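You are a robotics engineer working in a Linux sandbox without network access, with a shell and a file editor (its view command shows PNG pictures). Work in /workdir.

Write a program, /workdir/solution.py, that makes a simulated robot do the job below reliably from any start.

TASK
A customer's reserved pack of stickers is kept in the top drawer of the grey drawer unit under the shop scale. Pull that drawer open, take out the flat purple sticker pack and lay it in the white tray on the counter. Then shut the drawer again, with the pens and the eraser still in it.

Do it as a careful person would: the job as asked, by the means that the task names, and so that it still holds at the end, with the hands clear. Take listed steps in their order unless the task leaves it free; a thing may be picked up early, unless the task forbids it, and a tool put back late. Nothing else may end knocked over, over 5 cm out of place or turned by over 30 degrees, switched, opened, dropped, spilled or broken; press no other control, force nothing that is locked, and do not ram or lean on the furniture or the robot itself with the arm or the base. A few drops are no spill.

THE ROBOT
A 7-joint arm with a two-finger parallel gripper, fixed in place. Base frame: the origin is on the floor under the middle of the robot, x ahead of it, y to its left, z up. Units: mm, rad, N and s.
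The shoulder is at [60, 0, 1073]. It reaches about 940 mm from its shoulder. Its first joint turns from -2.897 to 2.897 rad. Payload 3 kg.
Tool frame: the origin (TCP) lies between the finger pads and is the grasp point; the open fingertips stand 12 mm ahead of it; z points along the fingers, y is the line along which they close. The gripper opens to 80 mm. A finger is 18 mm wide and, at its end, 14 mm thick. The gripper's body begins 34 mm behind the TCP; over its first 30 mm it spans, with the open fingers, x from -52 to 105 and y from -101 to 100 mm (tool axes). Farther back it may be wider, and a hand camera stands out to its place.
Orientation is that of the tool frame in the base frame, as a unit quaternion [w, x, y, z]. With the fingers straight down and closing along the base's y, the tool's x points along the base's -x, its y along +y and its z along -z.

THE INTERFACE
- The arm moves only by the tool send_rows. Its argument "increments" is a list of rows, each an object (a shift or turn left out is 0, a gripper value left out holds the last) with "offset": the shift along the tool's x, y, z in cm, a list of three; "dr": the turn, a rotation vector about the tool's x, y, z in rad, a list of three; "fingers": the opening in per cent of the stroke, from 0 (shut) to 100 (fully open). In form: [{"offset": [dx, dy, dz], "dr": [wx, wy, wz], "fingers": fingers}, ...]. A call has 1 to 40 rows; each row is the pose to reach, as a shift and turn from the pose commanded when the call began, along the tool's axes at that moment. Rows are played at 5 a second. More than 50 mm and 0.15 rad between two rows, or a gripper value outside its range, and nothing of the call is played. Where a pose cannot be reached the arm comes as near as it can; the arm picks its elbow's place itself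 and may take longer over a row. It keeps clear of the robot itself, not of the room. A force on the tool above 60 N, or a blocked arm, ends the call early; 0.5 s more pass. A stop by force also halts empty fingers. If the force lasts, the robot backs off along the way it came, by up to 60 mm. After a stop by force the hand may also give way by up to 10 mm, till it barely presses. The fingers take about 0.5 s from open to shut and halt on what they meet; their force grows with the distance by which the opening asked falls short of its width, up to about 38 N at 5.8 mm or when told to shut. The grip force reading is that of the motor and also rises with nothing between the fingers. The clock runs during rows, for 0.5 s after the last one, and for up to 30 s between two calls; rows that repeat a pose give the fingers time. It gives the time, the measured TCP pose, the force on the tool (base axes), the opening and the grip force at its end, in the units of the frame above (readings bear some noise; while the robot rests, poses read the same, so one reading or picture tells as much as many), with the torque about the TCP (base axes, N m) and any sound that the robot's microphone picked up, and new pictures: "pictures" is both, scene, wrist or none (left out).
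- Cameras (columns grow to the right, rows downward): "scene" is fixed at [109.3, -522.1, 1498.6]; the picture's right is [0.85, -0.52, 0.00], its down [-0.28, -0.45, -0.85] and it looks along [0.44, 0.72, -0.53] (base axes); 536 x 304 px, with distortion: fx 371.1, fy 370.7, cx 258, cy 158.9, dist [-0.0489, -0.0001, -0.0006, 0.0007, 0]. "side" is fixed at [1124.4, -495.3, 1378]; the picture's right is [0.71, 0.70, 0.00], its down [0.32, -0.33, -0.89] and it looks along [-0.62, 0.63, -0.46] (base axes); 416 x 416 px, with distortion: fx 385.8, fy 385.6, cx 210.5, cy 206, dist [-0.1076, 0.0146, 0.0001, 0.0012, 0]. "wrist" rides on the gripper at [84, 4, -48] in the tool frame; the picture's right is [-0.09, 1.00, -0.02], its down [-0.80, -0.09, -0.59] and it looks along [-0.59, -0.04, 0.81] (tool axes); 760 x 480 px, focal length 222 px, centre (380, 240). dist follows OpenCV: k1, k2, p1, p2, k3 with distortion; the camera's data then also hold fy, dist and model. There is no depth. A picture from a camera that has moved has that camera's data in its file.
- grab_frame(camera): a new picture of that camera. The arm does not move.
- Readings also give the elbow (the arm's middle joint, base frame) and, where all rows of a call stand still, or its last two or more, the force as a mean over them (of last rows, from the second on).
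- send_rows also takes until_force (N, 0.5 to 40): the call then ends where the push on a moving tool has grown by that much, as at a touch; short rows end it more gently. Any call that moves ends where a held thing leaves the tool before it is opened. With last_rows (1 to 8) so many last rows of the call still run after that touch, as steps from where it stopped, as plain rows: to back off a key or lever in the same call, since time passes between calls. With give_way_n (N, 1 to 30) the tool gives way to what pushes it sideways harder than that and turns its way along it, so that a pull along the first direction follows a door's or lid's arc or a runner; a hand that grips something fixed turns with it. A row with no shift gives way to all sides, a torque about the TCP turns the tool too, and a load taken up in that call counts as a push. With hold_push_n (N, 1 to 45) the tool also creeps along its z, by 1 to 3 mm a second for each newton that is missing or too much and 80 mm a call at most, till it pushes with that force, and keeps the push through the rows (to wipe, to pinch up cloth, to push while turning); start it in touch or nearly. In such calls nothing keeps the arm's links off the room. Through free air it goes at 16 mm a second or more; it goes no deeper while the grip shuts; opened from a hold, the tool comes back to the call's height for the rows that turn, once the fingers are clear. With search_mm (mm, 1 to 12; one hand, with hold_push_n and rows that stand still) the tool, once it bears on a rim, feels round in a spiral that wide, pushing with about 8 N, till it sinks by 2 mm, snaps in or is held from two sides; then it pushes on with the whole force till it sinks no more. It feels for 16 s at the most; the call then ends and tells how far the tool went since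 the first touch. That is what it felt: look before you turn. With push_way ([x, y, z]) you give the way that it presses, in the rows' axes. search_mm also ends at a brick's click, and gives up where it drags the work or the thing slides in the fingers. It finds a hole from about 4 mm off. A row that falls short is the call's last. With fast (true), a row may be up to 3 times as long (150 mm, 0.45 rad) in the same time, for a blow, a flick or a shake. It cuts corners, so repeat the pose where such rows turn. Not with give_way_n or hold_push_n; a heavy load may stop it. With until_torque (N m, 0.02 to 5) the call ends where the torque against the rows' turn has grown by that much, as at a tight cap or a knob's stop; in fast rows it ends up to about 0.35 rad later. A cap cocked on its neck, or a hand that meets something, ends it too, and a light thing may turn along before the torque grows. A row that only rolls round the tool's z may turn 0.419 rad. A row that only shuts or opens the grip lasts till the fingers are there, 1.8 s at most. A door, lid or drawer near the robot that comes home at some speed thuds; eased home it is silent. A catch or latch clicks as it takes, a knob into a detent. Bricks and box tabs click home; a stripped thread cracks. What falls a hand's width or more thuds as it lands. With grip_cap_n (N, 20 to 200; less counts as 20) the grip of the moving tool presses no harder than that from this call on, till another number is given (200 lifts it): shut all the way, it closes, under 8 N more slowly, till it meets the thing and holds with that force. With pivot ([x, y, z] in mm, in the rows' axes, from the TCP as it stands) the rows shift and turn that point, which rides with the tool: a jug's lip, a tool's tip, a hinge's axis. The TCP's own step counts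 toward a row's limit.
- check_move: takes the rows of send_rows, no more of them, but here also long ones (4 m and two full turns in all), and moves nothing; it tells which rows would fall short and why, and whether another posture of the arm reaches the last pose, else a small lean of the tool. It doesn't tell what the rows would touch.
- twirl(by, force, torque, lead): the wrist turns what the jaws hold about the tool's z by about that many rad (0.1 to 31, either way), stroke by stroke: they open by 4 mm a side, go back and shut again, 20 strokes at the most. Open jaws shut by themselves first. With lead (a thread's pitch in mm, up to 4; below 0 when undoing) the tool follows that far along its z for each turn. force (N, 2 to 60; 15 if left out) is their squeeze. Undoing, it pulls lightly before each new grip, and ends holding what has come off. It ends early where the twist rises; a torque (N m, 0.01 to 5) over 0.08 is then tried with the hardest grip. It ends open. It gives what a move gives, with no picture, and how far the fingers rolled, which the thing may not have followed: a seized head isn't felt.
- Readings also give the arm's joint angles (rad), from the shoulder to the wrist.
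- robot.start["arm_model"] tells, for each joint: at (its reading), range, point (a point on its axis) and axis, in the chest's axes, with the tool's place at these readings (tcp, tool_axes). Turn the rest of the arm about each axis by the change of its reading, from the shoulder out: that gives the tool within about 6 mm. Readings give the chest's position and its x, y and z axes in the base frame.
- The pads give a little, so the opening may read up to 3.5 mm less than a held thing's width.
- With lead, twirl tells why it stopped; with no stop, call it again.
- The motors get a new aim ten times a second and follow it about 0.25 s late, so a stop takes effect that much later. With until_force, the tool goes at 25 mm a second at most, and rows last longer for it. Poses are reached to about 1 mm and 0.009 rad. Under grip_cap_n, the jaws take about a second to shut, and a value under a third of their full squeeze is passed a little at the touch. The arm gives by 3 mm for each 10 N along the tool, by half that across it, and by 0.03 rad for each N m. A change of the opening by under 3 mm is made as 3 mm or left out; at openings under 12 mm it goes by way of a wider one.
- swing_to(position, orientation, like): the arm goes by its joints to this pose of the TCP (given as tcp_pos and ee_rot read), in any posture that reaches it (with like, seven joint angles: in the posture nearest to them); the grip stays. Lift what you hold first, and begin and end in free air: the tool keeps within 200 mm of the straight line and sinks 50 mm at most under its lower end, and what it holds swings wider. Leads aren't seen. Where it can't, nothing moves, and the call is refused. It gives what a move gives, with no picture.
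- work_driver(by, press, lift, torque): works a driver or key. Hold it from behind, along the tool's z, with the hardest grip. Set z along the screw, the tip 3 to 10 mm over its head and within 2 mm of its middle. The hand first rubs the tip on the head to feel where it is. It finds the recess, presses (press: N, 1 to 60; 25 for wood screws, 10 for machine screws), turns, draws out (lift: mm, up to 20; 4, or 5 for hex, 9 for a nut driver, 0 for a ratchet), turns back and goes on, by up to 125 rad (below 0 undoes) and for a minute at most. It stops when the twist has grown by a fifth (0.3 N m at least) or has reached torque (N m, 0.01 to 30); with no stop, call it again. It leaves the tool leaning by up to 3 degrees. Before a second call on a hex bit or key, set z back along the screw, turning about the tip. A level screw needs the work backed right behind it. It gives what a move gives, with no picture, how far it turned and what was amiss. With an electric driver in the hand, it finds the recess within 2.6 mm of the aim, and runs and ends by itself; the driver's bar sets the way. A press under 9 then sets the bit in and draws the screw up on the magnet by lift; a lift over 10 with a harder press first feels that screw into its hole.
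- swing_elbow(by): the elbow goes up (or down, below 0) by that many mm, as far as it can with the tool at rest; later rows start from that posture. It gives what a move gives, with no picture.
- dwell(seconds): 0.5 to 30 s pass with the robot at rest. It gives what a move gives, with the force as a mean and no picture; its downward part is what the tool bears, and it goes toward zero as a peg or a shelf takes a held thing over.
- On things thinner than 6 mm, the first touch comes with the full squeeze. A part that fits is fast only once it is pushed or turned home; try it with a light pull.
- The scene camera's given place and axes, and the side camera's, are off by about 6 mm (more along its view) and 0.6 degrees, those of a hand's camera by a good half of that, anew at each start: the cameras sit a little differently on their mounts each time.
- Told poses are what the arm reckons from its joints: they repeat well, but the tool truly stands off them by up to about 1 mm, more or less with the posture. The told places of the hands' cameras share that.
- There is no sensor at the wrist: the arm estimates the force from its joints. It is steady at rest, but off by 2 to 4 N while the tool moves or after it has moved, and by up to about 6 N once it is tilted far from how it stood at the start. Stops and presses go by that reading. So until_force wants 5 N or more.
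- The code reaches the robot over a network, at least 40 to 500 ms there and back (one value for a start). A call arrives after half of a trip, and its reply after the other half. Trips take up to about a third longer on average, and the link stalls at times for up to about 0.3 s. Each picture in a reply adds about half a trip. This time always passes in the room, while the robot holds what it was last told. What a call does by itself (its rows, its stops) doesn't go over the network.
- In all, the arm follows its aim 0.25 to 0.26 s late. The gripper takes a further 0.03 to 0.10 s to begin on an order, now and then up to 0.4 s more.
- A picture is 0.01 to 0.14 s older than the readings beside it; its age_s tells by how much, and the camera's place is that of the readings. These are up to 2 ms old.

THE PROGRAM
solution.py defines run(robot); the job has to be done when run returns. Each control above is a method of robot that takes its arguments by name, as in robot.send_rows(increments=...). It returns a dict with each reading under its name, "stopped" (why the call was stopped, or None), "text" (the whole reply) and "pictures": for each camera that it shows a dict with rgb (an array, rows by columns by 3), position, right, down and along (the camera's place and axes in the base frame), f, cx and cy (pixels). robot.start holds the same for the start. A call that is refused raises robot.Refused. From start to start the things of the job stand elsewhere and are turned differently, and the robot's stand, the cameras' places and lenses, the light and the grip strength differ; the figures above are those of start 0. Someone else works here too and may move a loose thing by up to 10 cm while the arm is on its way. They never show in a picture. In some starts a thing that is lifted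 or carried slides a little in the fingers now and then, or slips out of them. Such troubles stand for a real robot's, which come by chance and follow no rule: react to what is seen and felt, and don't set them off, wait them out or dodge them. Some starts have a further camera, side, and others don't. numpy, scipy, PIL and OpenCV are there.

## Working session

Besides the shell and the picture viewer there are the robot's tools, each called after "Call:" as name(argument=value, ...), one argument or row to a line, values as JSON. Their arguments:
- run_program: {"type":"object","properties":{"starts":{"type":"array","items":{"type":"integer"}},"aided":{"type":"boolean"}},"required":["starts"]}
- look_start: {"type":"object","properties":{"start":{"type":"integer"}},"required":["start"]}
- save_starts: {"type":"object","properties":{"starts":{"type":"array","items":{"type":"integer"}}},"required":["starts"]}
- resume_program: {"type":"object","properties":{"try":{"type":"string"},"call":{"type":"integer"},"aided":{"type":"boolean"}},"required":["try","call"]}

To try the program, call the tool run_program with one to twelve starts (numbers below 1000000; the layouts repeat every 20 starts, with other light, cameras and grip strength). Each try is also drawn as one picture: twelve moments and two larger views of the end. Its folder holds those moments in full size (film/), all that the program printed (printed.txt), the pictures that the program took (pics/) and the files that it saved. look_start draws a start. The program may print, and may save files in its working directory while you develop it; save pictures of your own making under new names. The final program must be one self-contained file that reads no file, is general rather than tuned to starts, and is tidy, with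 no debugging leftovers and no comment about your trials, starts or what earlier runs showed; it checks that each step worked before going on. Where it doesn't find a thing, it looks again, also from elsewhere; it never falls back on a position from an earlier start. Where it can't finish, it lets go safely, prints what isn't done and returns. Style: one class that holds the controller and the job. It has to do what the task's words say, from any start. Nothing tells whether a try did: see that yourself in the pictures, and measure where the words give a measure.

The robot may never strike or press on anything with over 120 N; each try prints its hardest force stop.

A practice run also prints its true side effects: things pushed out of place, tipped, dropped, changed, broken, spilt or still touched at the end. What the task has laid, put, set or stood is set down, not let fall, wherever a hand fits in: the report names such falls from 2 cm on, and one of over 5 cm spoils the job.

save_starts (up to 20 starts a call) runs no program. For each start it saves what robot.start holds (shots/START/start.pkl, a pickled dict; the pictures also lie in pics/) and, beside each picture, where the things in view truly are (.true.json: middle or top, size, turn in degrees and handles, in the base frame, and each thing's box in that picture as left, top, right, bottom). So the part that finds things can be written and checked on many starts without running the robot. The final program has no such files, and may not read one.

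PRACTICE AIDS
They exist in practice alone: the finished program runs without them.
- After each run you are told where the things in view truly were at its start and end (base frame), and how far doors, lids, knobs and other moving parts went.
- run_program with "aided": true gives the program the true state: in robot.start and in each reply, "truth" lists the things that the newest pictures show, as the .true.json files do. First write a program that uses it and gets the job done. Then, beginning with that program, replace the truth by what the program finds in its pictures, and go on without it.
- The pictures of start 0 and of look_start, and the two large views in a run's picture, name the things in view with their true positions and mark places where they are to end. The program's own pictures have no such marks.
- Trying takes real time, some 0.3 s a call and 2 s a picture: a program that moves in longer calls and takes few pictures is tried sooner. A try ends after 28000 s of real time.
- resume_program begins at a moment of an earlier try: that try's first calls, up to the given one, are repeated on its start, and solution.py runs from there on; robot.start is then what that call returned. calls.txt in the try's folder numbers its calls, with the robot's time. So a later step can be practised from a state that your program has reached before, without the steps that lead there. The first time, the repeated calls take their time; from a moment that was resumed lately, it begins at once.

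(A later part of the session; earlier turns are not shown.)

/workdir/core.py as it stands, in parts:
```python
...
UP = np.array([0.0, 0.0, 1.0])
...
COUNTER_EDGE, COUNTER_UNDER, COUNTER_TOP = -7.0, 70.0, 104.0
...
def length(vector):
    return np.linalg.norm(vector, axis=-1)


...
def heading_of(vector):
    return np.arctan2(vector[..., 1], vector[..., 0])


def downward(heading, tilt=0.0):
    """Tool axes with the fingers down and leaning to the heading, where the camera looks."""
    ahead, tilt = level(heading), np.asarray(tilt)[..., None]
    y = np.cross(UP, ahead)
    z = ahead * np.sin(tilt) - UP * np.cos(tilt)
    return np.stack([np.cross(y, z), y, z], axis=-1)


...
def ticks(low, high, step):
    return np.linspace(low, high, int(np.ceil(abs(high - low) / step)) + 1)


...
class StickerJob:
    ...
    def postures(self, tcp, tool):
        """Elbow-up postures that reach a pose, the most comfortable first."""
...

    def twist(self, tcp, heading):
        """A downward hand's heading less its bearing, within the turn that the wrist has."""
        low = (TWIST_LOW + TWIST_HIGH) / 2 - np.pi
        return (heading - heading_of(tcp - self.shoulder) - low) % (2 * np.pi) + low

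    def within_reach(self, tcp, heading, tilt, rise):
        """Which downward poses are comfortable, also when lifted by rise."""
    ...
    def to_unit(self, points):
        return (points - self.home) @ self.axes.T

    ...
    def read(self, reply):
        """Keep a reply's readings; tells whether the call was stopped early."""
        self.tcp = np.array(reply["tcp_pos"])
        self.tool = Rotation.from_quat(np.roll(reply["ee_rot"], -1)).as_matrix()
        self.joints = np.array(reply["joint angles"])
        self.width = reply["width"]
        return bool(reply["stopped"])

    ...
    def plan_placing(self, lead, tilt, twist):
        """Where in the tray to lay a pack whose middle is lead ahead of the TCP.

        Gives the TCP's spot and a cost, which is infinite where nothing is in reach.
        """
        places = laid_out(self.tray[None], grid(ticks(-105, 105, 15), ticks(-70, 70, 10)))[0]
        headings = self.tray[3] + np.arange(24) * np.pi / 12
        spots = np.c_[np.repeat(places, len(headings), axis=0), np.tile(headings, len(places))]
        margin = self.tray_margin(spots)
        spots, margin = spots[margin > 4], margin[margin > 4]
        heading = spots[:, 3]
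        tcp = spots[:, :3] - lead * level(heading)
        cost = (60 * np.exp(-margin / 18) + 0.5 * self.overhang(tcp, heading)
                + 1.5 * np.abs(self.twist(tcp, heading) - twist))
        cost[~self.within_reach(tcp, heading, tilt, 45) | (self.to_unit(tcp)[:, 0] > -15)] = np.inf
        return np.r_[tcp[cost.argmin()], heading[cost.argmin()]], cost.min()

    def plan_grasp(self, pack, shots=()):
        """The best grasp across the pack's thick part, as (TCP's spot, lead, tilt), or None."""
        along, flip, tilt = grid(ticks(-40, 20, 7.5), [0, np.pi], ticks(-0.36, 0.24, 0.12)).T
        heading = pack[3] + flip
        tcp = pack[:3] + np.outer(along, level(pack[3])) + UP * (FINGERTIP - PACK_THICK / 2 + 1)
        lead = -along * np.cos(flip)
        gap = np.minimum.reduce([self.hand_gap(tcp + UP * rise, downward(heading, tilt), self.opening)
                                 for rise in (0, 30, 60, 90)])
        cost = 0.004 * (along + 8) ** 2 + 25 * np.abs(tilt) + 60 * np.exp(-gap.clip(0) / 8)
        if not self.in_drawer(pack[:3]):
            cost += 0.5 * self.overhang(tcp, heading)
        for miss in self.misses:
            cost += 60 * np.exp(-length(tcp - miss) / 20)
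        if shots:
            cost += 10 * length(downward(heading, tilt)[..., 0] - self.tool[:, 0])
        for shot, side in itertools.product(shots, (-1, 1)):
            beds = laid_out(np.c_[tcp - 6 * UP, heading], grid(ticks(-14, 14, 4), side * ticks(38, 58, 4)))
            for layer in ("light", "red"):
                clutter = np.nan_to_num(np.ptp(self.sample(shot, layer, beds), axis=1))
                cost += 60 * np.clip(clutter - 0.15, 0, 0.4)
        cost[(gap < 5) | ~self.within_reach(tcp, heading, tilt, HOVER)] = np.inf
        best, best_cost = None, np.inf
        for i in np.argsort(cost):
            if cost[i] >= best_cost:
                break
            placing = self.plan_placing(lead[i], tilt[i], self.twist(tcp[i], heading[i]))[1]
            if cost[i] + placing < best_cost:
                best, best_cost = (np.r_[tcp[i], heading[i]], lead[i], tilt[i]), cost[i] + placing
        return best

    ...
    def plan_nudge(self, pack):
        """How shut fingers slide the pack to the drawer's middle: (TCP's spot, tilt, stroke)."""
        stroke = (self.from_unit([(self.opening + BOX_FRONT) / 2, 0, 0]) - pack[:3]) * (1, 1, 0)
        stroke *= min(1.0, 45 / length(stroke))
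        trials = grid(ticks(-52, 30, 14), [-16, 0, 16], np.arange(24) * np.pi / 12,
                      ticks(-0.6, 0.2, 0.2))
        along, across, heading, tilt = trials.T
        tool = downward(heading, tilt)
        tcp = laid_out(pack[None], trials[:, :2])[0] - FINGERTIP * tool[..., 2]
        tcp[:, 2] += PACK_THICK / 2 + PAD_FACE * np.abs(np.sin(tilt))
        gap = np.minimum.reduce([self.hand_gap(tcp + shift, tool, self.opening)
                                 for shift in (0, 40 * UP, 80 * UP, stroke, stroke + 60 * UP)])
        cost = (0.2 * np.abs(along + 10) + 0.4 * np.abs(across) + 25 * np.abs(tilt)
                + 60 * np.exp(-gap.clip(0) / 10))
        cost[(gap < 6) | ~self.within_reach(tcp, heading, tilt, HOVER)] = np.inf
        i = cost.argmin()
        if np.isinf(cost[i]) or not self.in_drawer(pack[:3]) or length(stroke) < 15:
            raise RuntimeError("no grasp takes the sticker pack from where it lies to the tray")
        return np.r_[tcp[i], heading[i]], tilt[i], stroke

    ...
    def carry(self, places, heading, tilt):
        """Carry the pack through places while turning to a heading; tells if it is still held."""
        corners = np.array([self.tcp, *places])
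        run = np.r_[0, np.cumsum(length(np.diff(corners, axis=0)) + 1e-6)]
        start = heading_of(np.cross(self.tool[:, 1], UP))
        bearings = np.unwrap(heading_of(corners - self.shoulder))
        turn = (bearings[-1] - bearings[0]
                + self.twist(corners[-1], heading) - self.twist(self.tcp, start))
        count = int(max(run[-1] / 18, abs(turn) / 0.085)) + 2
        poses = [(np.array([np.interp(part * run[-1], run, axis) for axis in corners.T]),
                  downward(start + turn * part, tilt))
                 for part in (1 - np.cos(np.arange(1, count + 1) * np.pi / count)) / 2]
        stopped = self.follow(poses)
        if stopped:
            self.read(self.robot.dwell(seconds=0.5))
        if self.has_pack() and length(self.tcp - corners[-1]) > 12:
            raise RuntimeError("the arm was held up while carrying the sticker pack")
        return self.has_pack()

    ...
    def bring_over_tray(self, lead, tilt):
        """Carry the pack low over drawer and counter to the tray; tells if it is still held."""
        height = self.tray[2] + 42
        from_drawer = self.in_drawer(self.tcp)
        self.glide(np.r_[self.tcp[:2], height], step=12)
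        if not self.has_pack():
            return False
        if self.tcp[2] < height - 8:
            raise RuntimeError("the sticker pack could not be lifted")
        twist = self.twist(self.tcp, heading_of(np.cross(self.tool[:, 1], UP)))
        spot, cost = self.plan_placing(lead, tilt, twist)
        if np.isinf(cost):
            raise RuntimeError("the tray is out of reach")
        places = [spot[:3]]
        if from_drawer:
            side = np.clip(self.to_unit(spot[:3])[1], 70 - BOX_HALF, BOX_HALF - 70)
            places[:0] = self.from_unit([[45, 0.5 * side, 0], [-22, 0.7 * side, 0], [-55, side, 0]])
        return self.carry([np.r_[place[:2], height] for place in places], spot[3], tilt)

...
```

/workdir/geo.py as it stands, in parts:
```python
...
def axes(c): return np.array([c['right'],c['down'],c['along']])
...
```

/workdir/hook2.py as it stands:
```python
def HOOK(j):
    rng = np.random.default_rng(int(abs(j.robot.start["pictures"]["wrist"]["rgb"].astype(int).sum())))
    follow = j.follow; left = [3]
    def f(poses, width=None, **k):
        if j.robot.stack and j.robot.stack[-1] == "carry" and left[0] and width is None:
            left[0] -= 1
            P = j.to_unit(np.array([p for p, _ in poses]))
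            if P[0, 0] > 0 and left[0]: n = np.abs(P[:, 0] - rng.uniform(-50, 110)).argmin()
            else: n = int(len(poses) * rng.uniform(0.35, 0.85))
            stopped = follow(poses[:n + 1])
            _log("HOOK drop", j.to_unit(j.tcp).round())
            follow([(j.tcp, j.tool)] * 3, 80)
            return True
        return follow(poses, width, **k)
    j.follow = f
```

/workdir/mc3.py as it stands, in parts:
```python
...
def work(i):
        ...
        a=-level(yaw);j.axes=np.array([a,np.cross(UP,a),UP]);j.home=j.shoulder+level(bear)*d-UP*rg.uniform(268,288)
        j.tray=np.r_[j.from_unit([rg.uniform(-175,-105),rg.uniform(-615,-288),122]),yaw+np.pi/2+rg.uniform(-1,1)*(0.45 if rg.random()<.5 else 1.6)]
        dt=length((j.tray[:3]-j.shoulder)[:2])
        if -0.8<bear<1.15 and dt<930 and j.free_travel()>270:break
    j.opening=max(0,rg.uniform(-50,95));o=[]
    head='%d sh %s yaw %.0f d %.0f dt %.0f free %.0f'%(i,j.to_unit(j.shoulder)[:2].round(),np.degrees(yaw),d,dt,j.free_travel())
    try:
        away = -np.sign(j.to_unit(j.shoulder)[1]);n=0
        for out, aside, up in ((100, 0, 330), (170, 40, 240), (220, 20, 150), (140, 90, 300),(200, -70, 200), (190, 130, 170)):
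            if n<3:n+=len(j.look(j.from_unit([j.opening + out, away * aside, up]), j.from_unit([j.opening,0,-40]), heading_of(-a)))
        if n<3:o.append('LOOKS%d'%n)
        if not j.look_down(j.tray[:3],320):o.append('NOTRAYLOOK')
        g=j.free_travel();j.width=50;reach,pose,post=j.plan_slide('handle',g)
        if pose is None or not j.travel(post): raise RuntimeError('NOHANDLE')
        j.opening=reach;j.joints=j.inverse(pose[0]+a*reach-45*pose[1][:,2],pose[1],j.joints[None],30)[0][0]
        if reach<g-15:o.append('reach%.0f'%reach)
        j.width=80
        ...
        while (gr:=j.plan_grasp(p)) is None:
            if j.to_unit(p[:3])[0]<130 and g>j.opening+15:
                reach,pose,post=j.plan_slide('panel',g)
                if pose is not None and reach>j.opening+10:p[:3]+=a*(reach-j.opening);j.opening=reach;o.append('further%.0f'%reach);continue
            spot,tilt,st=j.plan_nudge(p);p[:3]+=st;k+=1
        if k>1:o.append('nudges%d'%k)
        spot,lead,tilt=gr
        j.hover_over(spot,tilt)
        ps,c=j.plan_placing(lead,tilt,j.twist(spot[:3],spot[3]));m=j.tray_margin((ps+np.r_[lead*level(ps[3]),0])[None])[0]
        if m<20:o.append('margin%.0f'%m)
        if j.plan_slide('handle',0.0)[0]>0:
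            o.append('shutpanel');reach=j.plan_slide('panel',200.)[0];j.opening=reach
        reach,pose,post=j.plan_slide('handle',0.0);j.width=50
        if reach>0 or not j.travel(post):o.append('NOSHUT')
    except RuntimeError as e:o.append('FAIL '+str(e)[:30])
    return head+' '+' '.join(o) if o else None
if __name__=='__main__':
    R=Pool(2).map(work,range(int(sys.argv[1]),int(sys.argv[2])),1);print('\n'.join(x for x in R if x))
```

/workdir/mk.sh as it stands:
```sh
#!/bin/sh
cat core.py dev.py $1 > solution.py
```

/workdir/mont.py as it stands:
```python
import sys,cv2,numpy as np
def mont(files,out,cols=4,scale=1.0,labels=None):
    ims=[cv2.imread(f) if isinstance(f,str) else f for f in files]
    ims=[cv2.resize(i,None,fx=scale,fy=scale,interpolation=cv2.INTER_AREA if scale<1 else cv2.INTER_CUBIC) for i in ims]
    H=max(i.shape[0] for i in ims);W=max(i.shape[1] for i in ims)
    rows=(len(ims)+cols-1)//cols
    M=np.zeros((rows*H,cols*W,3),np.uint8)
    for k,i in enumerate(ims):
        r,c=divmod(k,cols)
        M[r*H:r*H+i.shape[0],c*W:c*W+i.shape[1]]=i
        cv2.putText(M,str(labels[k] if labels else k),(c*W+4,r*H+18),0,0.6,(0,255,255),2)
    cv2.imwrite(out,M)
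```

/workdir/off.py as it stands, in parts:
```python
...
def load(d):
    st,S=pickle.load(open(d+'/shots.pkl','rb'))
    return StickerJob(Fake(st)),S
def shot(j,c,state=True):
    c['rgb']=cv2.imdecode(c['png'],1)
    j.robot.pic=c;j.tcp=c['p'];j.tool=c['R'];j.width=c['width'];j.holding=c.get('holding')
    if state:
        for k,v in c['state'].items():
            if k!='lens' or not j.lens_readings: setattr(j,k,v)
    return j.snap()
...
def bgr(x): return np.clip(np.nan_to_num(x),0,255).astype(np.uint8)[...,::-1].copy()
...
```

```bash
cd /workdir && python - <<'E'
s=open('core.py').read()
def rep(a,b):
    global s
    assert s.count(a)==1,(s.count(a),a)
    s=s.replace(a,b)
rep("stroke *= min(1.0, 45 / length(stroke))","stroke *= 45 / max(45, length(stroke))")
rep('''                               (200, -70, 200), (190, 130, 170)):''','''                               (200, -70, 200), (190, 130, 170), (250, -130, 160), (170, -140, 270)):''')
rep('''        Gives the TCP's spot and a cost, which is infinite where nothing is in reach.
''','''        Gives the TCP's spot, the hand's tilt and a cost, which is infinite out of reach.
''')
rep('''        cost[~self.within_reach(tcp, heading, tilt, 45) | (self.to_unit(tcp)[:, 0] > -15)] = np.inf
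        return np.r_[tcp[cost.argmin()], heading[cost.argmin()]], cost.min()
''','''        cost[self.to_unit(tcp)[:, 0] > COUNTER_EDGE - 8] = np.inf
        leans = np.minimum(tilt + ticks(-0.24, 0.24, 0.12), 0.24)
        costs = np.array([np.where(self.within_reach(tcp, heading, lean, 45),
                                   cost + 300 * abs(lean - tilt), np.inf) for lean in leans])
        k, i = np.unravel_index(costs.argmin(), costs.shape)
        return np.r_[tcp[i], heading[i]], leans[k], costs[k, i]
''')
rep("self.twist(tcp[i], heading[i]))[1]","self.twist(tcp[i], heading[i]))[2]")
rep('''        spot, cost = self.plan_placing(lead, tilt, twist)
''','''        spot, lean, cost = self.plan_placing(lead, tilt, twist)
''')
rep("for place in places], spot[3], tilt)","for place in places], spot[3], lean)")
rep('''        start = heading_of(np.cross(self.tool[:, 1], UP))
        bearings''','''        start, lean = self.attitude()
        bearings''')
rep("downward(start + turn * part, tilt))","downward(start + turn * part, lean + (tilt - lean) * part))")
rep("twist = self.twist(self.tcp, heading_of(np.cross(self.tool[:, 1], UP)))","twist = self.twist(self.tcp, self.attitude()[0])")
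rep('''    def twist(self, tcp, heading):''','''    def attitude(self):
        """The heading and tilt of the downward hand."""
        ahead = np.cross(self.tool[:, 1], UP)
        return heading_of(ahead), np.arcsin(self.tool[:, 2] @ ahead)

    def twist(self, tcp, heading):''')
open('core.py','w').write(s)
m=open('mc3.py').read()
m=m.replace("ps,c=j.plan_placing","ps,ln,c=j.plan_placing").replace("if m<20:o.append('margin%.0f'%m)","if m<20 or abs(ln-tilt)>0.01:o.append('margin%.0f tilt %.2f lean %.2f'%(m,tilt,ln))\n        if not len(j.postures(ps[:3],downward(ps[3],ln))):o.append('NOPLACEIK')")
m=m.replace("range(int(sys.argv[1]),int(sys.argv[2]))","eval(sys.argv[1])")
open('mc3.py','w').write(m)
E
time OMP_NUM_THREADS=1 timeout 570 python mc3.py '[17,34,43,51,82,114,117]+list(range(120,220))'
```

```text
17 sh [ 742. -218.] yaw 43 d 774 dt 927 free 445 margin5 tilt -0.36 lean -0.60
34 sh [ 489. -262.] yaw 83 d 555 dt 635 free 275 FAIL no grasp takes the sticker pac
43 sh [ 704. -128.] yaw 50 d 716 dt 897 free 445 margin20 tilt -0.36 lean -0.36
51 sh [ 733. -326.] yaw 41 d 803 dt 894 free 445 margin10 tilt -0.36 lean -0.36
82 sh [ 499. -650.] yaw 98 d 819 dt 618 free 445 LOOKS2
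114 sh [ 712. -196.] yaw 3 d 738 dt 886 free 445 margin5 tilt 0.24 lean 0.24
117 sh [ 751. -218.] yaw -2 d 783 dt 921 free 445 margin15 tilt -0.36 lean -0.48
120 sh [ 703. -120.] yaw -0 d 713 dt 919 free 445 reach385 margin15 tilt 0.24 lean 0.24
132 sh [ 363. -430.] yaw 6 d 563 dt 495 free 293 nudges2
136 sh [ 547. -113.] yaw -2 d 558 dt 713 free 445 reach227 further401 shutpanel
142 sh [ 512. -124.] yaw 52 d 527 dt 750 free 294 reach265
152 sh [ 540. -133.] yaw 45 d 556 dt 772 free 332 reach288
168 sh [ 592. -105.] yaw 50 d 601 dt 884 free 377 reach289 margin16 tilt -0.36 lean -0.36
173 sh [ 446. -305.] yaw 45 d 540 dt 579 free 312 nudges2
174 sh [ 554. -108.] yaw 3 d 565 dt 764 free 445 reach252 further400 shutpanel
178 sh [ 736. -135.] yaw 4 d 748 dt 896 free 445 margin5 tilt -0.36 lean -0.36
195 sh [ 518. -114.] yaw 42 d 530 dt 815 free 315 reach229 further315 shutpanel
real	5m46.750s
user	11m7.004s
sys	0m18.806s
```

```bash
cd /workdir && sed -i 's/(200, -70, 200), (190, 130, 170)):/(200, -70, 200), (190, 130, 170), (250, -130, 160), (170, -140, 270)):/' mc3.py && OMP_NUM_THREADS=1 timeout 570 python mc3.py '[82,75]'; awk 'length>100{print FILENAME": "FNR": "length}' core.py; python -m pyflakes core.py 2>&1 | head
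```

```text
75 sh [ 467. -672.] yaw 86 d 819 dt 595 free 445 nudges2
core.py: 85: 104
core.py: 133: 102
core.py: 573: 101
core.py: 655: 101
core.py: 737: 101
core.py: 885: 102
core.py: 895: 107
python3.13: No module named pyflakes
```

```bash
cd /workdir && ./mk.sh hook2.py
```

```text
(no output)
```

Call:
run_program(
  starts=[26,28,50,53,55,59,63,64],
  aided=true,
)

```text
start 26: the program ran to its end; ended at 291 s after 145 calls; force stops 0; side effects: highlighter was pushed out of place; bag stickers was dropped, not set down; picture: runs/014_start26/film.png
truly, at the start (base frame, mm): top supply unit drawer middle [786.0, 587.0, 777.0], slid to 0.0 (shut 0.0, open 475.0); weighing tray top [394.0, 787.0, 901.0], turned 41.0 degrees
truly, at the end (base frame, mm): top supply unit drawer middle [786.0, 587.0, 777.0], slid to 0.0 (shut 0.0, open 475.0); sticker pack middle [398.0, 731.0, 909.0], turned -49.0 degrees; weighing tray top [394.0, 788.0, 901.0], turned 41.0 degrees; shop scale tare button middle [771.0, 528.0, 962.0], slid to -0.0 (shut 0.0, open 2.0); shop scale middle [911.0, 596.0, 1108.0], turned -87.0 degrees
truly, parts that move: top supply unit drawer slides from 0 (shut) to 475 (open) mm: 0 at the start, 0 to 475 on the way, 0 at the end; shop scale tare button slides from 0 (shut) to 2 (open) mm: -0 at the start, -0 to -0 on the way, -0 at the end; second supply unit drawer slides from 0 (shut) to 475 (open) mm: 0 at the start, 0 to 0 on the way, 0 at the end; third supply unit drawer slides from 0 (shut) to 475 (open) mm: 0 at the start, 0 to 0 on the way, 0 at the end

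start 28: the program ran to its end; ended at 144 s after 68 calls; force stops 0; side effects: sticker pack was let fall 3 cm into its place; picture: runs/014_start28/film.png
truly, at the start (base frame, mm): top supply unit drawer middle [723.0, 555.0, 774.0], slid to 0.0 (shut 0.0, open 475.0); weighing tray top [293.0, 784.0, 898.0], turned -74.0 degrees
truly, at the end (base frame, mm): top supply unit drawer middle [723.0, 555.0, 774.0], slid to 0.0 (shut 0.0, open 475.0); sticker pack middle [472.0, 478.0, 902.0], turned -5.0 degrees; weighing tray top [293.0, 784.0, 898.0], turned -74.0 degrees; shop scale tare button middle [872.0, 419.0, 960.0], slid to -0.0 (shut 0.0, open 2.0); shop scale middle [856.0, 574.0, 1105.0], turned -17.0 degrees
truly, parts that move: top supply unit drawer slides from 0 (shut) to 475 (open) mm: 0 at the start, 0 to 389.6 on the way, 0 at the end; shop scale tare button slides from 0 (shut) to 2 (open) mm: -0 at the start, -0 to -0 on the way, -0 at the end; second supply unit drawer slides from 0 (shut) to 475 (open) mm: 0 at the start, 0 to 0 on the way, 0 at the end; third supply unit drawer slides from 0 (shut) to 475 (open) mm: 0 at the start, 0 to 0 on the way, 0 at the end
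Not done: laying the sticker pack in the tray (no grasp takes the sticker pack from where it lies to the tray).

start 50: the program ran to its end; ended at 242 s after 127 calls; force stops 0; side effects: none; picture: runs/014_start50/film.png
truly, at the start (base frame, mm): top supply unit drawer middle [688.0, 482.0, 779.0], slid to 39.8 (shut 0.0, open 475.0); weighing tray top [281.0, 776.0, 903.0], turned -57.0 degrees
truly, at the end (base frame, mm): top supply unit drawer middle [715.0, 512.0, 779.0], slid to 0.0 (shut 0.0, open 475.0); sticker pack middle [280.0, 772.0, 911.0], turned -147.0 degrees; weighing tray top [282.0, 777.0, 903.0], turned -57.0 degrees; shop scale middle [849.0, 526.0, 1110.0], turned 13.0 degrees
truly, parts that move: top supply unit drawer slides from 0 (shut) to 475 (open) mm: 39.8 at the start, 0 to 358.7 on the way, 0 at the end; second supply unit drawer slides from 0 (shut) to 475 (open) mm: 0 at the start, 0 to 0 on the way, 0 at the end; third supply unit drawer slides from 0 (shut) to 475 (open) mm: 0 at the start, 0 to 0 on the way, 0 at the end

start 53: the program ran to its end; ended at 369 s after 182 calls; force stops 0; side effects: weigh tray was pushed out of place; picture: runs/014_start53/film.png
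truly, at the start (base frame, mm): top supply unit drawer middle [465.0, 776.0, 786.0], slid to 88.2 (shut 0.0, open 475.0); sticker pack middle [439.0, 797.0, 774.0], turned 104.0 degrees; weighing tray top [104.0, 788.0, 910.0], turned 23.0 degrees
truly, at the end (base frame, mm): top supply unit drawer middle [470.0, 864.0, 786.0], slid to 0.0 (shut 0.0, open 475.0); sticker pack middle [-30.0, 775.0, 918.0], turned 145.0 degrees; weighing tray top [-40.0, 782.0, 910.0], turned 58.0 degrees; shop scale tare button middle [592.0, 786.0, 971.0], slid to -0.0 (shut 0.0, open 2.0); shop scale middle [560.0, 938.0, 1117.0], turned -11.0 degrees
truly, parts that move: top supply unit drawer slides from 0 (shut) to 475 (open) mm: 88.2 at the start, -0 to 431.7 on the way, 0 at the end; shop scale tare button slides from 0 (shut) to 2 (open) mm: -0 at the start, -0 to -0 on the way, -0 at the end; second supply unit drawer slides from 0 (shut) to 475 (open) mm: 0 at the start, 0 to 0 on the way, 0 at the end; third supply unit drawer slides from 0 (shut) to 475 (open) mm: 0 at the start, 0 to 0 on the way, 0 at the end

start 55: the program ran to its end; ended at 663 s after 336 calls; force stops 0; side effects: bag stickers was dropped, not set down; picture: runs/014_start55/film.png
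truly, at the start (base frame, mm): top supply unit drawer middle [377.0, 860.0, 785.0], slid to 0.0 (shut 0.0, open 475.0); weighing tray top [-48.0, 697.0, 909.0], turned 3.0 degrees; weighing tray middle [-48.0, 697.0, 915.0], turned 3.0 degrees
truly, at the end (base frame, mm): top supply unit drawer middle [377.0, 860.0, 785.0], slid to 0.0 (shut 0.0, open 475.0); sticker pack middle [-51.0, 702.0, 917.0], turned -87.0 degrees; weighing tray top [-48.0, 697.0, 909.0], turned 3.0 degrees; shop scale tare button middle [468.0, 798.0, 970.0], slid to -0.0 (shut 0.0, open 2.0); shop scale middle [450.0, 953.0, 1116.0], turned -16.0 degrees
truly, parts that move: top supply unit drawer slides from 0 (shut) to 475 (open) mm: 0 at the start, 0 to 387.4 on the way, 0 at the end; shop scale tare button slides from 0 (shut) to 2 (open) mm: -0 at the start, -0 to -0 on the way, -0 at the end; second supply unit drawer slides from 0 (shut) to 475 (open) mm: 0 at the start, 0 to 0 on the way, 0 at the end; third supply unit drawer slides from 0 (shut) to 475 (open) mm: 0 at the start, 0 to 0 on the way, 0 at the end

start 59: the program ran to its end; ended at 191 s after 95 calls; force stops 0; side effects: bag stickers was dropped, not set down; picture: runs/014_start59/film.png
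truly, at the start (base frame, mm): top supply unit drawer middle [579.0, 817.0, 779.0], slid to 0.0 (shut 0.0, open 475.0); weighing tray top [291.0, 716.0, 903.0], turned -152.0 degrees
truly, at the end (base frame, mm): top supply unit drawer middle [579.0, 817.0, 779.0], slid to 0.0 (shut 0.0, open 475.0); weighing tray top [291.0, 716.0, 903.0], turned -152.0 degrees; weighing tray middle [291.0, 716.0, 909.0], turned -152.0 degrees; shop scale tare button middle [785.0, 806.0, 964.0], slid to -0.0 (shut 0.0, open 2.0)
truly, parts that move: top supply unit drawer slides from 0 (shut) to 475 (open) mm: 0 at the start, 0 to 445.1 on the way, 0 at the end; shop scale tare button slides from 0 (shut) to 2 (open) mm: -0 at the start, -0 to -0 on the way, -0 at the end; second supply unit drawer slides from 0 (shut) to 475 (open) mm: 0 at the start, 0 to 0 on the way, 0 at the end; third supply unit drawer slides from 0 (shut) to 475 (open) mm: 0 at the start, 0 to 0 on the way, 0 at the end
Not done: laying the sticker pack in the tray (no grasp takes the sticker pack from where it lies to the tray).

start 63: the program ran to its end; ended at 196 s after 89 calls; force stops 0; side effects: bag stickers was dropped, not set down; picture: runs/014_start63/film.png
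truly, at the start (base frame, mm): top supply unit drawer middle [876.0, 482.0, 779.0], slid to 0.0 (shut 0.0, open 475.0); weighing tray top [552.0, 664.0, 903.0], turned 147.0 degrees
truly, at the end (base frame, mm): top supply unit drawer middle [876.0, 482.0, 779.0], slid to 0.2 (shut 0.0, open 475.0); weighing tray top [552.0, 664.0, 903.0], turned 147.0 degrees; shop scale tare button middle [890.0, 396.0, 965.0], slid to -0.0 (shut 0.0, open 2.0); shop scale middle [1004.0, 502.0, 1110.0], turned -70.0 degrees
truly, parts that move: top supply unit drawer slides from 0 (shut) to 475 (open) mm: 0 at the start, 0 to 445.4 on the way, 0.2 at the end; shop scale tare button slides from 0 (shut) to 2 (open) mm: -0 at the start, -0 to -0 on the way, -0 at the end; second supply unit drawer slides from 0 (shut) to 475 (open) mm: 0 at the start, 0 to 0 on the way, 0 at the end; third supply unit drawer slides from 0 (shut) to 475 (open) mm: 0 at the start, 0 to 0 on the way, 0 at the end
Not done: laying the sticker pack in the tray (no grasp takes the sticker pack from where it lies to the tray).

start 64: the program ran to its end; ended at 1005 s after 461 calls; force stops 0; side effects: none; picture: runs/014_start64/film.png
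truly, at the start (base frame, mm): top supply unit drawer middle [811.0, 392.0, 776.0], slid to 83.9 (shut 0.0, open 475.0); sticker pack middle [744.0, 459.0, 764.0], turned 123.0 degrees; weighing tray top [388.0, 840.0, 900.0], turned 123.0 degrees; weighing tray middle [388.0, 840.0, 906.0], turned 123.0 degrees
truly, at the end (base frame, mm): top supply unit drawer middle [877.0, 444.0, 776.0], slid to 0.0 (shut 0.0, open 475.0); sticker pack middle [739.0, 373.0, 904.0], turned -166.0 degrees; weighing tray top [388.0, 840.0, 900.0], turned 123.0 degrees; shop scale tare button middle [997.0, 277.0, 961.0], slid to -0.0 (shut 0.0, open 2.0); shop scale middle [1012.0, 432.0, 1107.0], turned -28.0 degrees
truly, parts that move: top supply unit drawer slides from 0 (shut) to 475 (open) mm: 83.9 at the start, 0 to 447.1 on the way, 0 at the end; shop scale tare button slides from 0 (shut) to 2 (open) mm: -0 at the start, -0 to -0 on the way, -0 at the end; second supply unit drawer slides from 0 (shut) to 475 (open) mm: 0 at the start, 0 to 0 on the way, 0 at the end; third supply unit drawer slides from 0 (shut) to 475 (open) mm: 0 at the start, 0 to 0 on the way, 0 at the end
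Not done: laying the sticker pack in the tray (the sticker pack kept getting away).
```

```bash
cd /workdir && python ev.py '014*' | sed -e 's/low\([0-9.]*\)\[[^]]*\]/l\1/g' -e 's/  */ /g' | cut -c1-760
```

```text
014_start26 g.73 g.95 F p.86@291,110,-29 A p.96 p.96 l0.92 w58.8 [-20.00,-0.36] HOOK drop [ 22. -104. 164.] F p.00@100,23,-29 A p.00 p.00 l0.92 w58.8 [-20.00,-0.24] HOOK drop [ 96. -18. 162.] <thud> F p.00@78,-3,-29 A OPEN_FURTHER NUDGE None F p.00@123,-2,-29 A p.00 p.00 l0.91 w59.1 [-20.00,-0.24] HOOK drop [ -76. -263. 165.] F p.25 p.99 A p.00 p.00 l0.95 w58.8 [5.00,0.12] t0.75 V p.99@-97,-387,112 MISSHOLD <click> home 
014_start28 g.75 g.93 F p.88@185,-73,-29 A p.94 p.94 l0.87 w58.7 [2.50,0.00] HOOK drop [ -32. -140. 164.] F p.68@-114,-200,-29 A OPEN_FURTHER NUDGE <click> home Not done: laying the sticker pack in the tray (no grasp takes the sticker pack from where it lies to the tray).
014_start50 g.86 g.89 F p.89@131,-118,-29 A p.94 p.95 l0.88 w58.8 [5.00,0.00] HOOK drop [ -37. -151. 163.] F p.56@-133,-137,-29 p.75 A p.91 p.92 l0.85 w58.8 [5.00,0.00] HOOK drop [-119. -464. 162.] F p.26 p.89 A p.86 p.87 l0.79 w58.9 [5.00,0.00] HOOK drop [-125. -493. 164.] F p.25 p.90 A p.87 p.87 l0.78 w58.8 [5.00,0.12] t1.00 V p.92@-144,-493,113 <click> home 
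014_start53 g.35 g.85 F p.85@162,-30,-29 A p.93 p.92 l0.88 w58.9 [-17.50,0.00] HOOK drop [ -36. -147. 163.] F p.30 p.83 A p.91 p.90 l0.84 w58.9 [-32.50,0.00] HOOK drop [ -86. -217. 165.] F p.21 p.75 A p.88 p.82 l0.87 w60.8 [-40.00,0.00] F p.21 p.78 A p.90 p.90 l0.85 w60.8 [12.50,0.00] HOOK drop [ -84. -306. 164.] F p.21 p.80 A p.89 p.89 l0.85 w59.7 [-10.00,0.00] t0.03 TRACK_TRAY t0.03 t0.05 t0.07 g.58 F p.21 p.86 A p.90 p.91 l0.80 w58.9 [20.00,0.00] t0.60 TRACK_TRAY t0.72 t0.29 t0.65 g.00 V p.85@-126,-494,113 <click> home 
014_start55 REFUSED REFUSED REFUSED REFUSED g.68 g.85 F p.90@202,-56,-29 A p.95 p.95 l0.90 w58.8 [-17.50,0.00] HOOK drop [ 51. -89. 161.] <thud> F p.93@67,-77,-29 A OPEN_FURTHER NUDGE None F p.89@98,-46,-29 A p.91 p.90 l0.92 None F p.91@100,-48,-29 A p.90 p.87 l0.93 None F p.91@101,-47,-29 A p.89 p.89 l0.91 None F p.89@98,-46,-29 A p.91 p.90 l0.93 w0.0 None F p.92@100,-48,-29 A p.89 p.88 l0.92 w0.0 None F p.91@100,-48,-29 A p.90 p.91 l0.92 w0.0 None F p.88@98,-46,-29 A p.91 p.89 l0.91 w0.0 None F p.92@101,-48,-29 A p.90 p.90 l0.92 w0.0 None F p.91@100,-48,-29 A p.90 p.89 l0.92 w0.0 None F p.88@98,-47,-29 A p.90 p.90 l0.92 w0.0 None F p.91@100,-48,-29 A p.90 p.85 l0.92 w0.0 None F p.91@100,-48,-29 A p.89 p.89 l0.91 w0.0 None F p.91@100,-48,-29 A p.90 
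014_start59 g.37 g.87 F p.77@252,89,-29 A p.94 p.94 l0.82 w58.9 [-17.50,0.00] HOOK drop [ -3. -117. 161.] F p.98@102,-60,-29 A p.93 p.93 l0.73 None F p.98@101,-59,-29 A p.94 p.92 l0.73 w58.9 [-40.00,0.00] HOOK drop [ 79. -66. 161.] <thud> F p.87@-10,-161,-29 A OPEN_FURTHER NUDGE <click> home Not done: laying the sticker pack in the tray (no grasp takes the sticker pack from where it lies to the tray).
014_start63 g.66 g.88 F p.91@225,-131,-29 A p.84 p.84 l0.45 None F p.91@224,-132,-29 A p.85 p.86 l0.62 None F p.93@225,-132,-29 A p.84 p.84 l0.68 w58.8 [40.00,-0.36] HOOK drop [ -19. -124. 159.] F p.91@50,-190,-29 A OPEN_FURTHER NUDGE <click> home Not done: laying the sticker pack in the tray (no grasp takes the sticker pack from where it lies to the tray).
014_start64 g.61 g.90 F p.72@209,-93,-29 A p.89 p.88 l0.81 w58.8 [-25.00,-0.24] HOOK drop [ -27. -135. 163.] F p.43 p.91 A p.88 p.88 l0.06 None F p.22 p.74 A p.86 p.87 l0.73 w52.8 [20.00,0.24] SLIP[-71.4 -19.6 152.6] F p.21 p.85 A p.87 p.87 l0.73 w49.6 None F p.22 p.76 A p.88 p.86 l0.76 None F p.21 p.77 A p.86 p.86 l0.77 None F p.21 p.75 A p.87 p.86 l0.74 None F p.22 p.76 A p.86 p.87 l0.77 w0.0 None F p.21 p.73 A p.85 p.86 l0.77 w0.0 None F p.22 p.77 A p.86 p.87 l0.78 w0.0 None F p.22 p.74 A p.87 p.86 l0.78 w0.0 None F p.22 p.77 A p.86 p.87 l0.78 w0.0 None F p.22 p.76 A p.86 p.87 l0.76 w0.6 None F p.22 p.75 A p.85 p.86 l0.78 w0.0 None F p.22 p.74 A p.86 p.88 l0.78 w0.0 None F p.23 p.75 A p.85 p.87 l0.75 w0.0 None F p.20 p.75 A p.85 p.86 l0.78 w0.0 No
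```

```bash
cd /workdir && cat > t11.py <<'E'
from off import *
ims=[];lab=[]
for a in sys.argv[1:]:
    d,n=a.split(':');j,S=load('runs/'+d)
    k=[k for k,c in enumerate(S) if c['tag'].endswith('pick')][int(n)]
    for k in (k-1,k):
        c=S[k];s=shot(j,c);ims.append(bgr(c['rgb']));lab.append(a[4:])
    h,t=j.attitude();L=open('runs/'+d+'/log.txt').read().split('\n');i=[i for i,l in enumerate(L) if '#%d '%(c['n']+1) in l][0]
    print(a,'head %.0f tilt %.2f open %.0f'%(np.degrees(h-heading_of(j.axes[0]))%360,t,j.opening),[l.split(' u ')[1].split(' q ')[0] for l in L[i:i+4] if ' u ' in l])
n=len(ims)//2
if n>3: mont(ims[0:6:2]+ims[1:6:2]+ims[6::2]+[ims[0]*0]*(6-n)+ims[7::2],'v/p.png',3,0.62,lab[0:6:2]*2+(lab[6::2]+['']*(6-n))*2)
else: mont(ims[0::2]+ims[1::2],'v/p.png',n,0.62,lab[0::2]*2)
E
python t11.py 014_start55:1 014_start53:2 014_start53:3 014_start63:0 014_start64:2 014_start64:4
```

```text
014_start55:1 head 56 tilt -0.01 open 387 ['[106.2 -33.6  -9.4] w 80.0 F [-1.7, -1.6, 1.6]', '[105.7 -33.5  -9.4] w 80.0 F [-1.6, -0.6, 1.2]', '[106.4 -34.7 103.5] w 80.0 F [-1.8, -0.5, -0.9]']
014_start53:2 head 114 tilt -0.00 open 429 ['[ -68.8 -200.8  119.4] w 79.9 F [0.8, -1.4, 0.4]', '[ -68.7 -200.8  120.3] w 79.9 F [0.6, -2.3, -0.1]', '[ -68.5 -200.6  121.6] w 60.8 F [-0.4, -1.1, 1.8]']
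014_start53:3 head 110 tilt 0.00 open 429 ['[ -40.  -245.6  119. ] w 79.9 F [0.4, -2.3, -0.4]', '[ -39.1 -245.9  120.2] w 79.9 F [0.1, -3.2, -0.9]', '[ -39.  -245.9  121.3] w 60.8 F [-0.5, -0.6, 2.7]']
014_start63:0 head 199 tilt -0.00 open 445 ['[ 249.8 -128.9  104. ] w 79.6 F [0.1, -0.1, 1.1]']
014_start64:2 head 239 tilt 0.23 open 445 ['[-71.9 -19.4 122.9] w 79.6 F [-1.9, 1.1, 1.2]', '[-71.7 -19.4 124. ] w 79.6 F [-2.0, 1.3, 0.7]', '[-72.  -19.2 125.8] w 52.8 F [-3.5, 0.4, 3.3]']
014_start64:4 head 246 tilt 0.25 open 445 ['[-88.1  -7.8 152.3] w 79.8 F [-2.7, 1.1, 1.5]', '[-88.1  -8.3 150.6] w 79.8 F [-3.8, 2.2, 0.4]', '[-87.9  -7.  186.1] w 80.0 F [-1.2, -0.6, 0.0]', '[-59.  -12.8 259. ] w 80.0 F [-1.2, -0.8, 0.1]']
```

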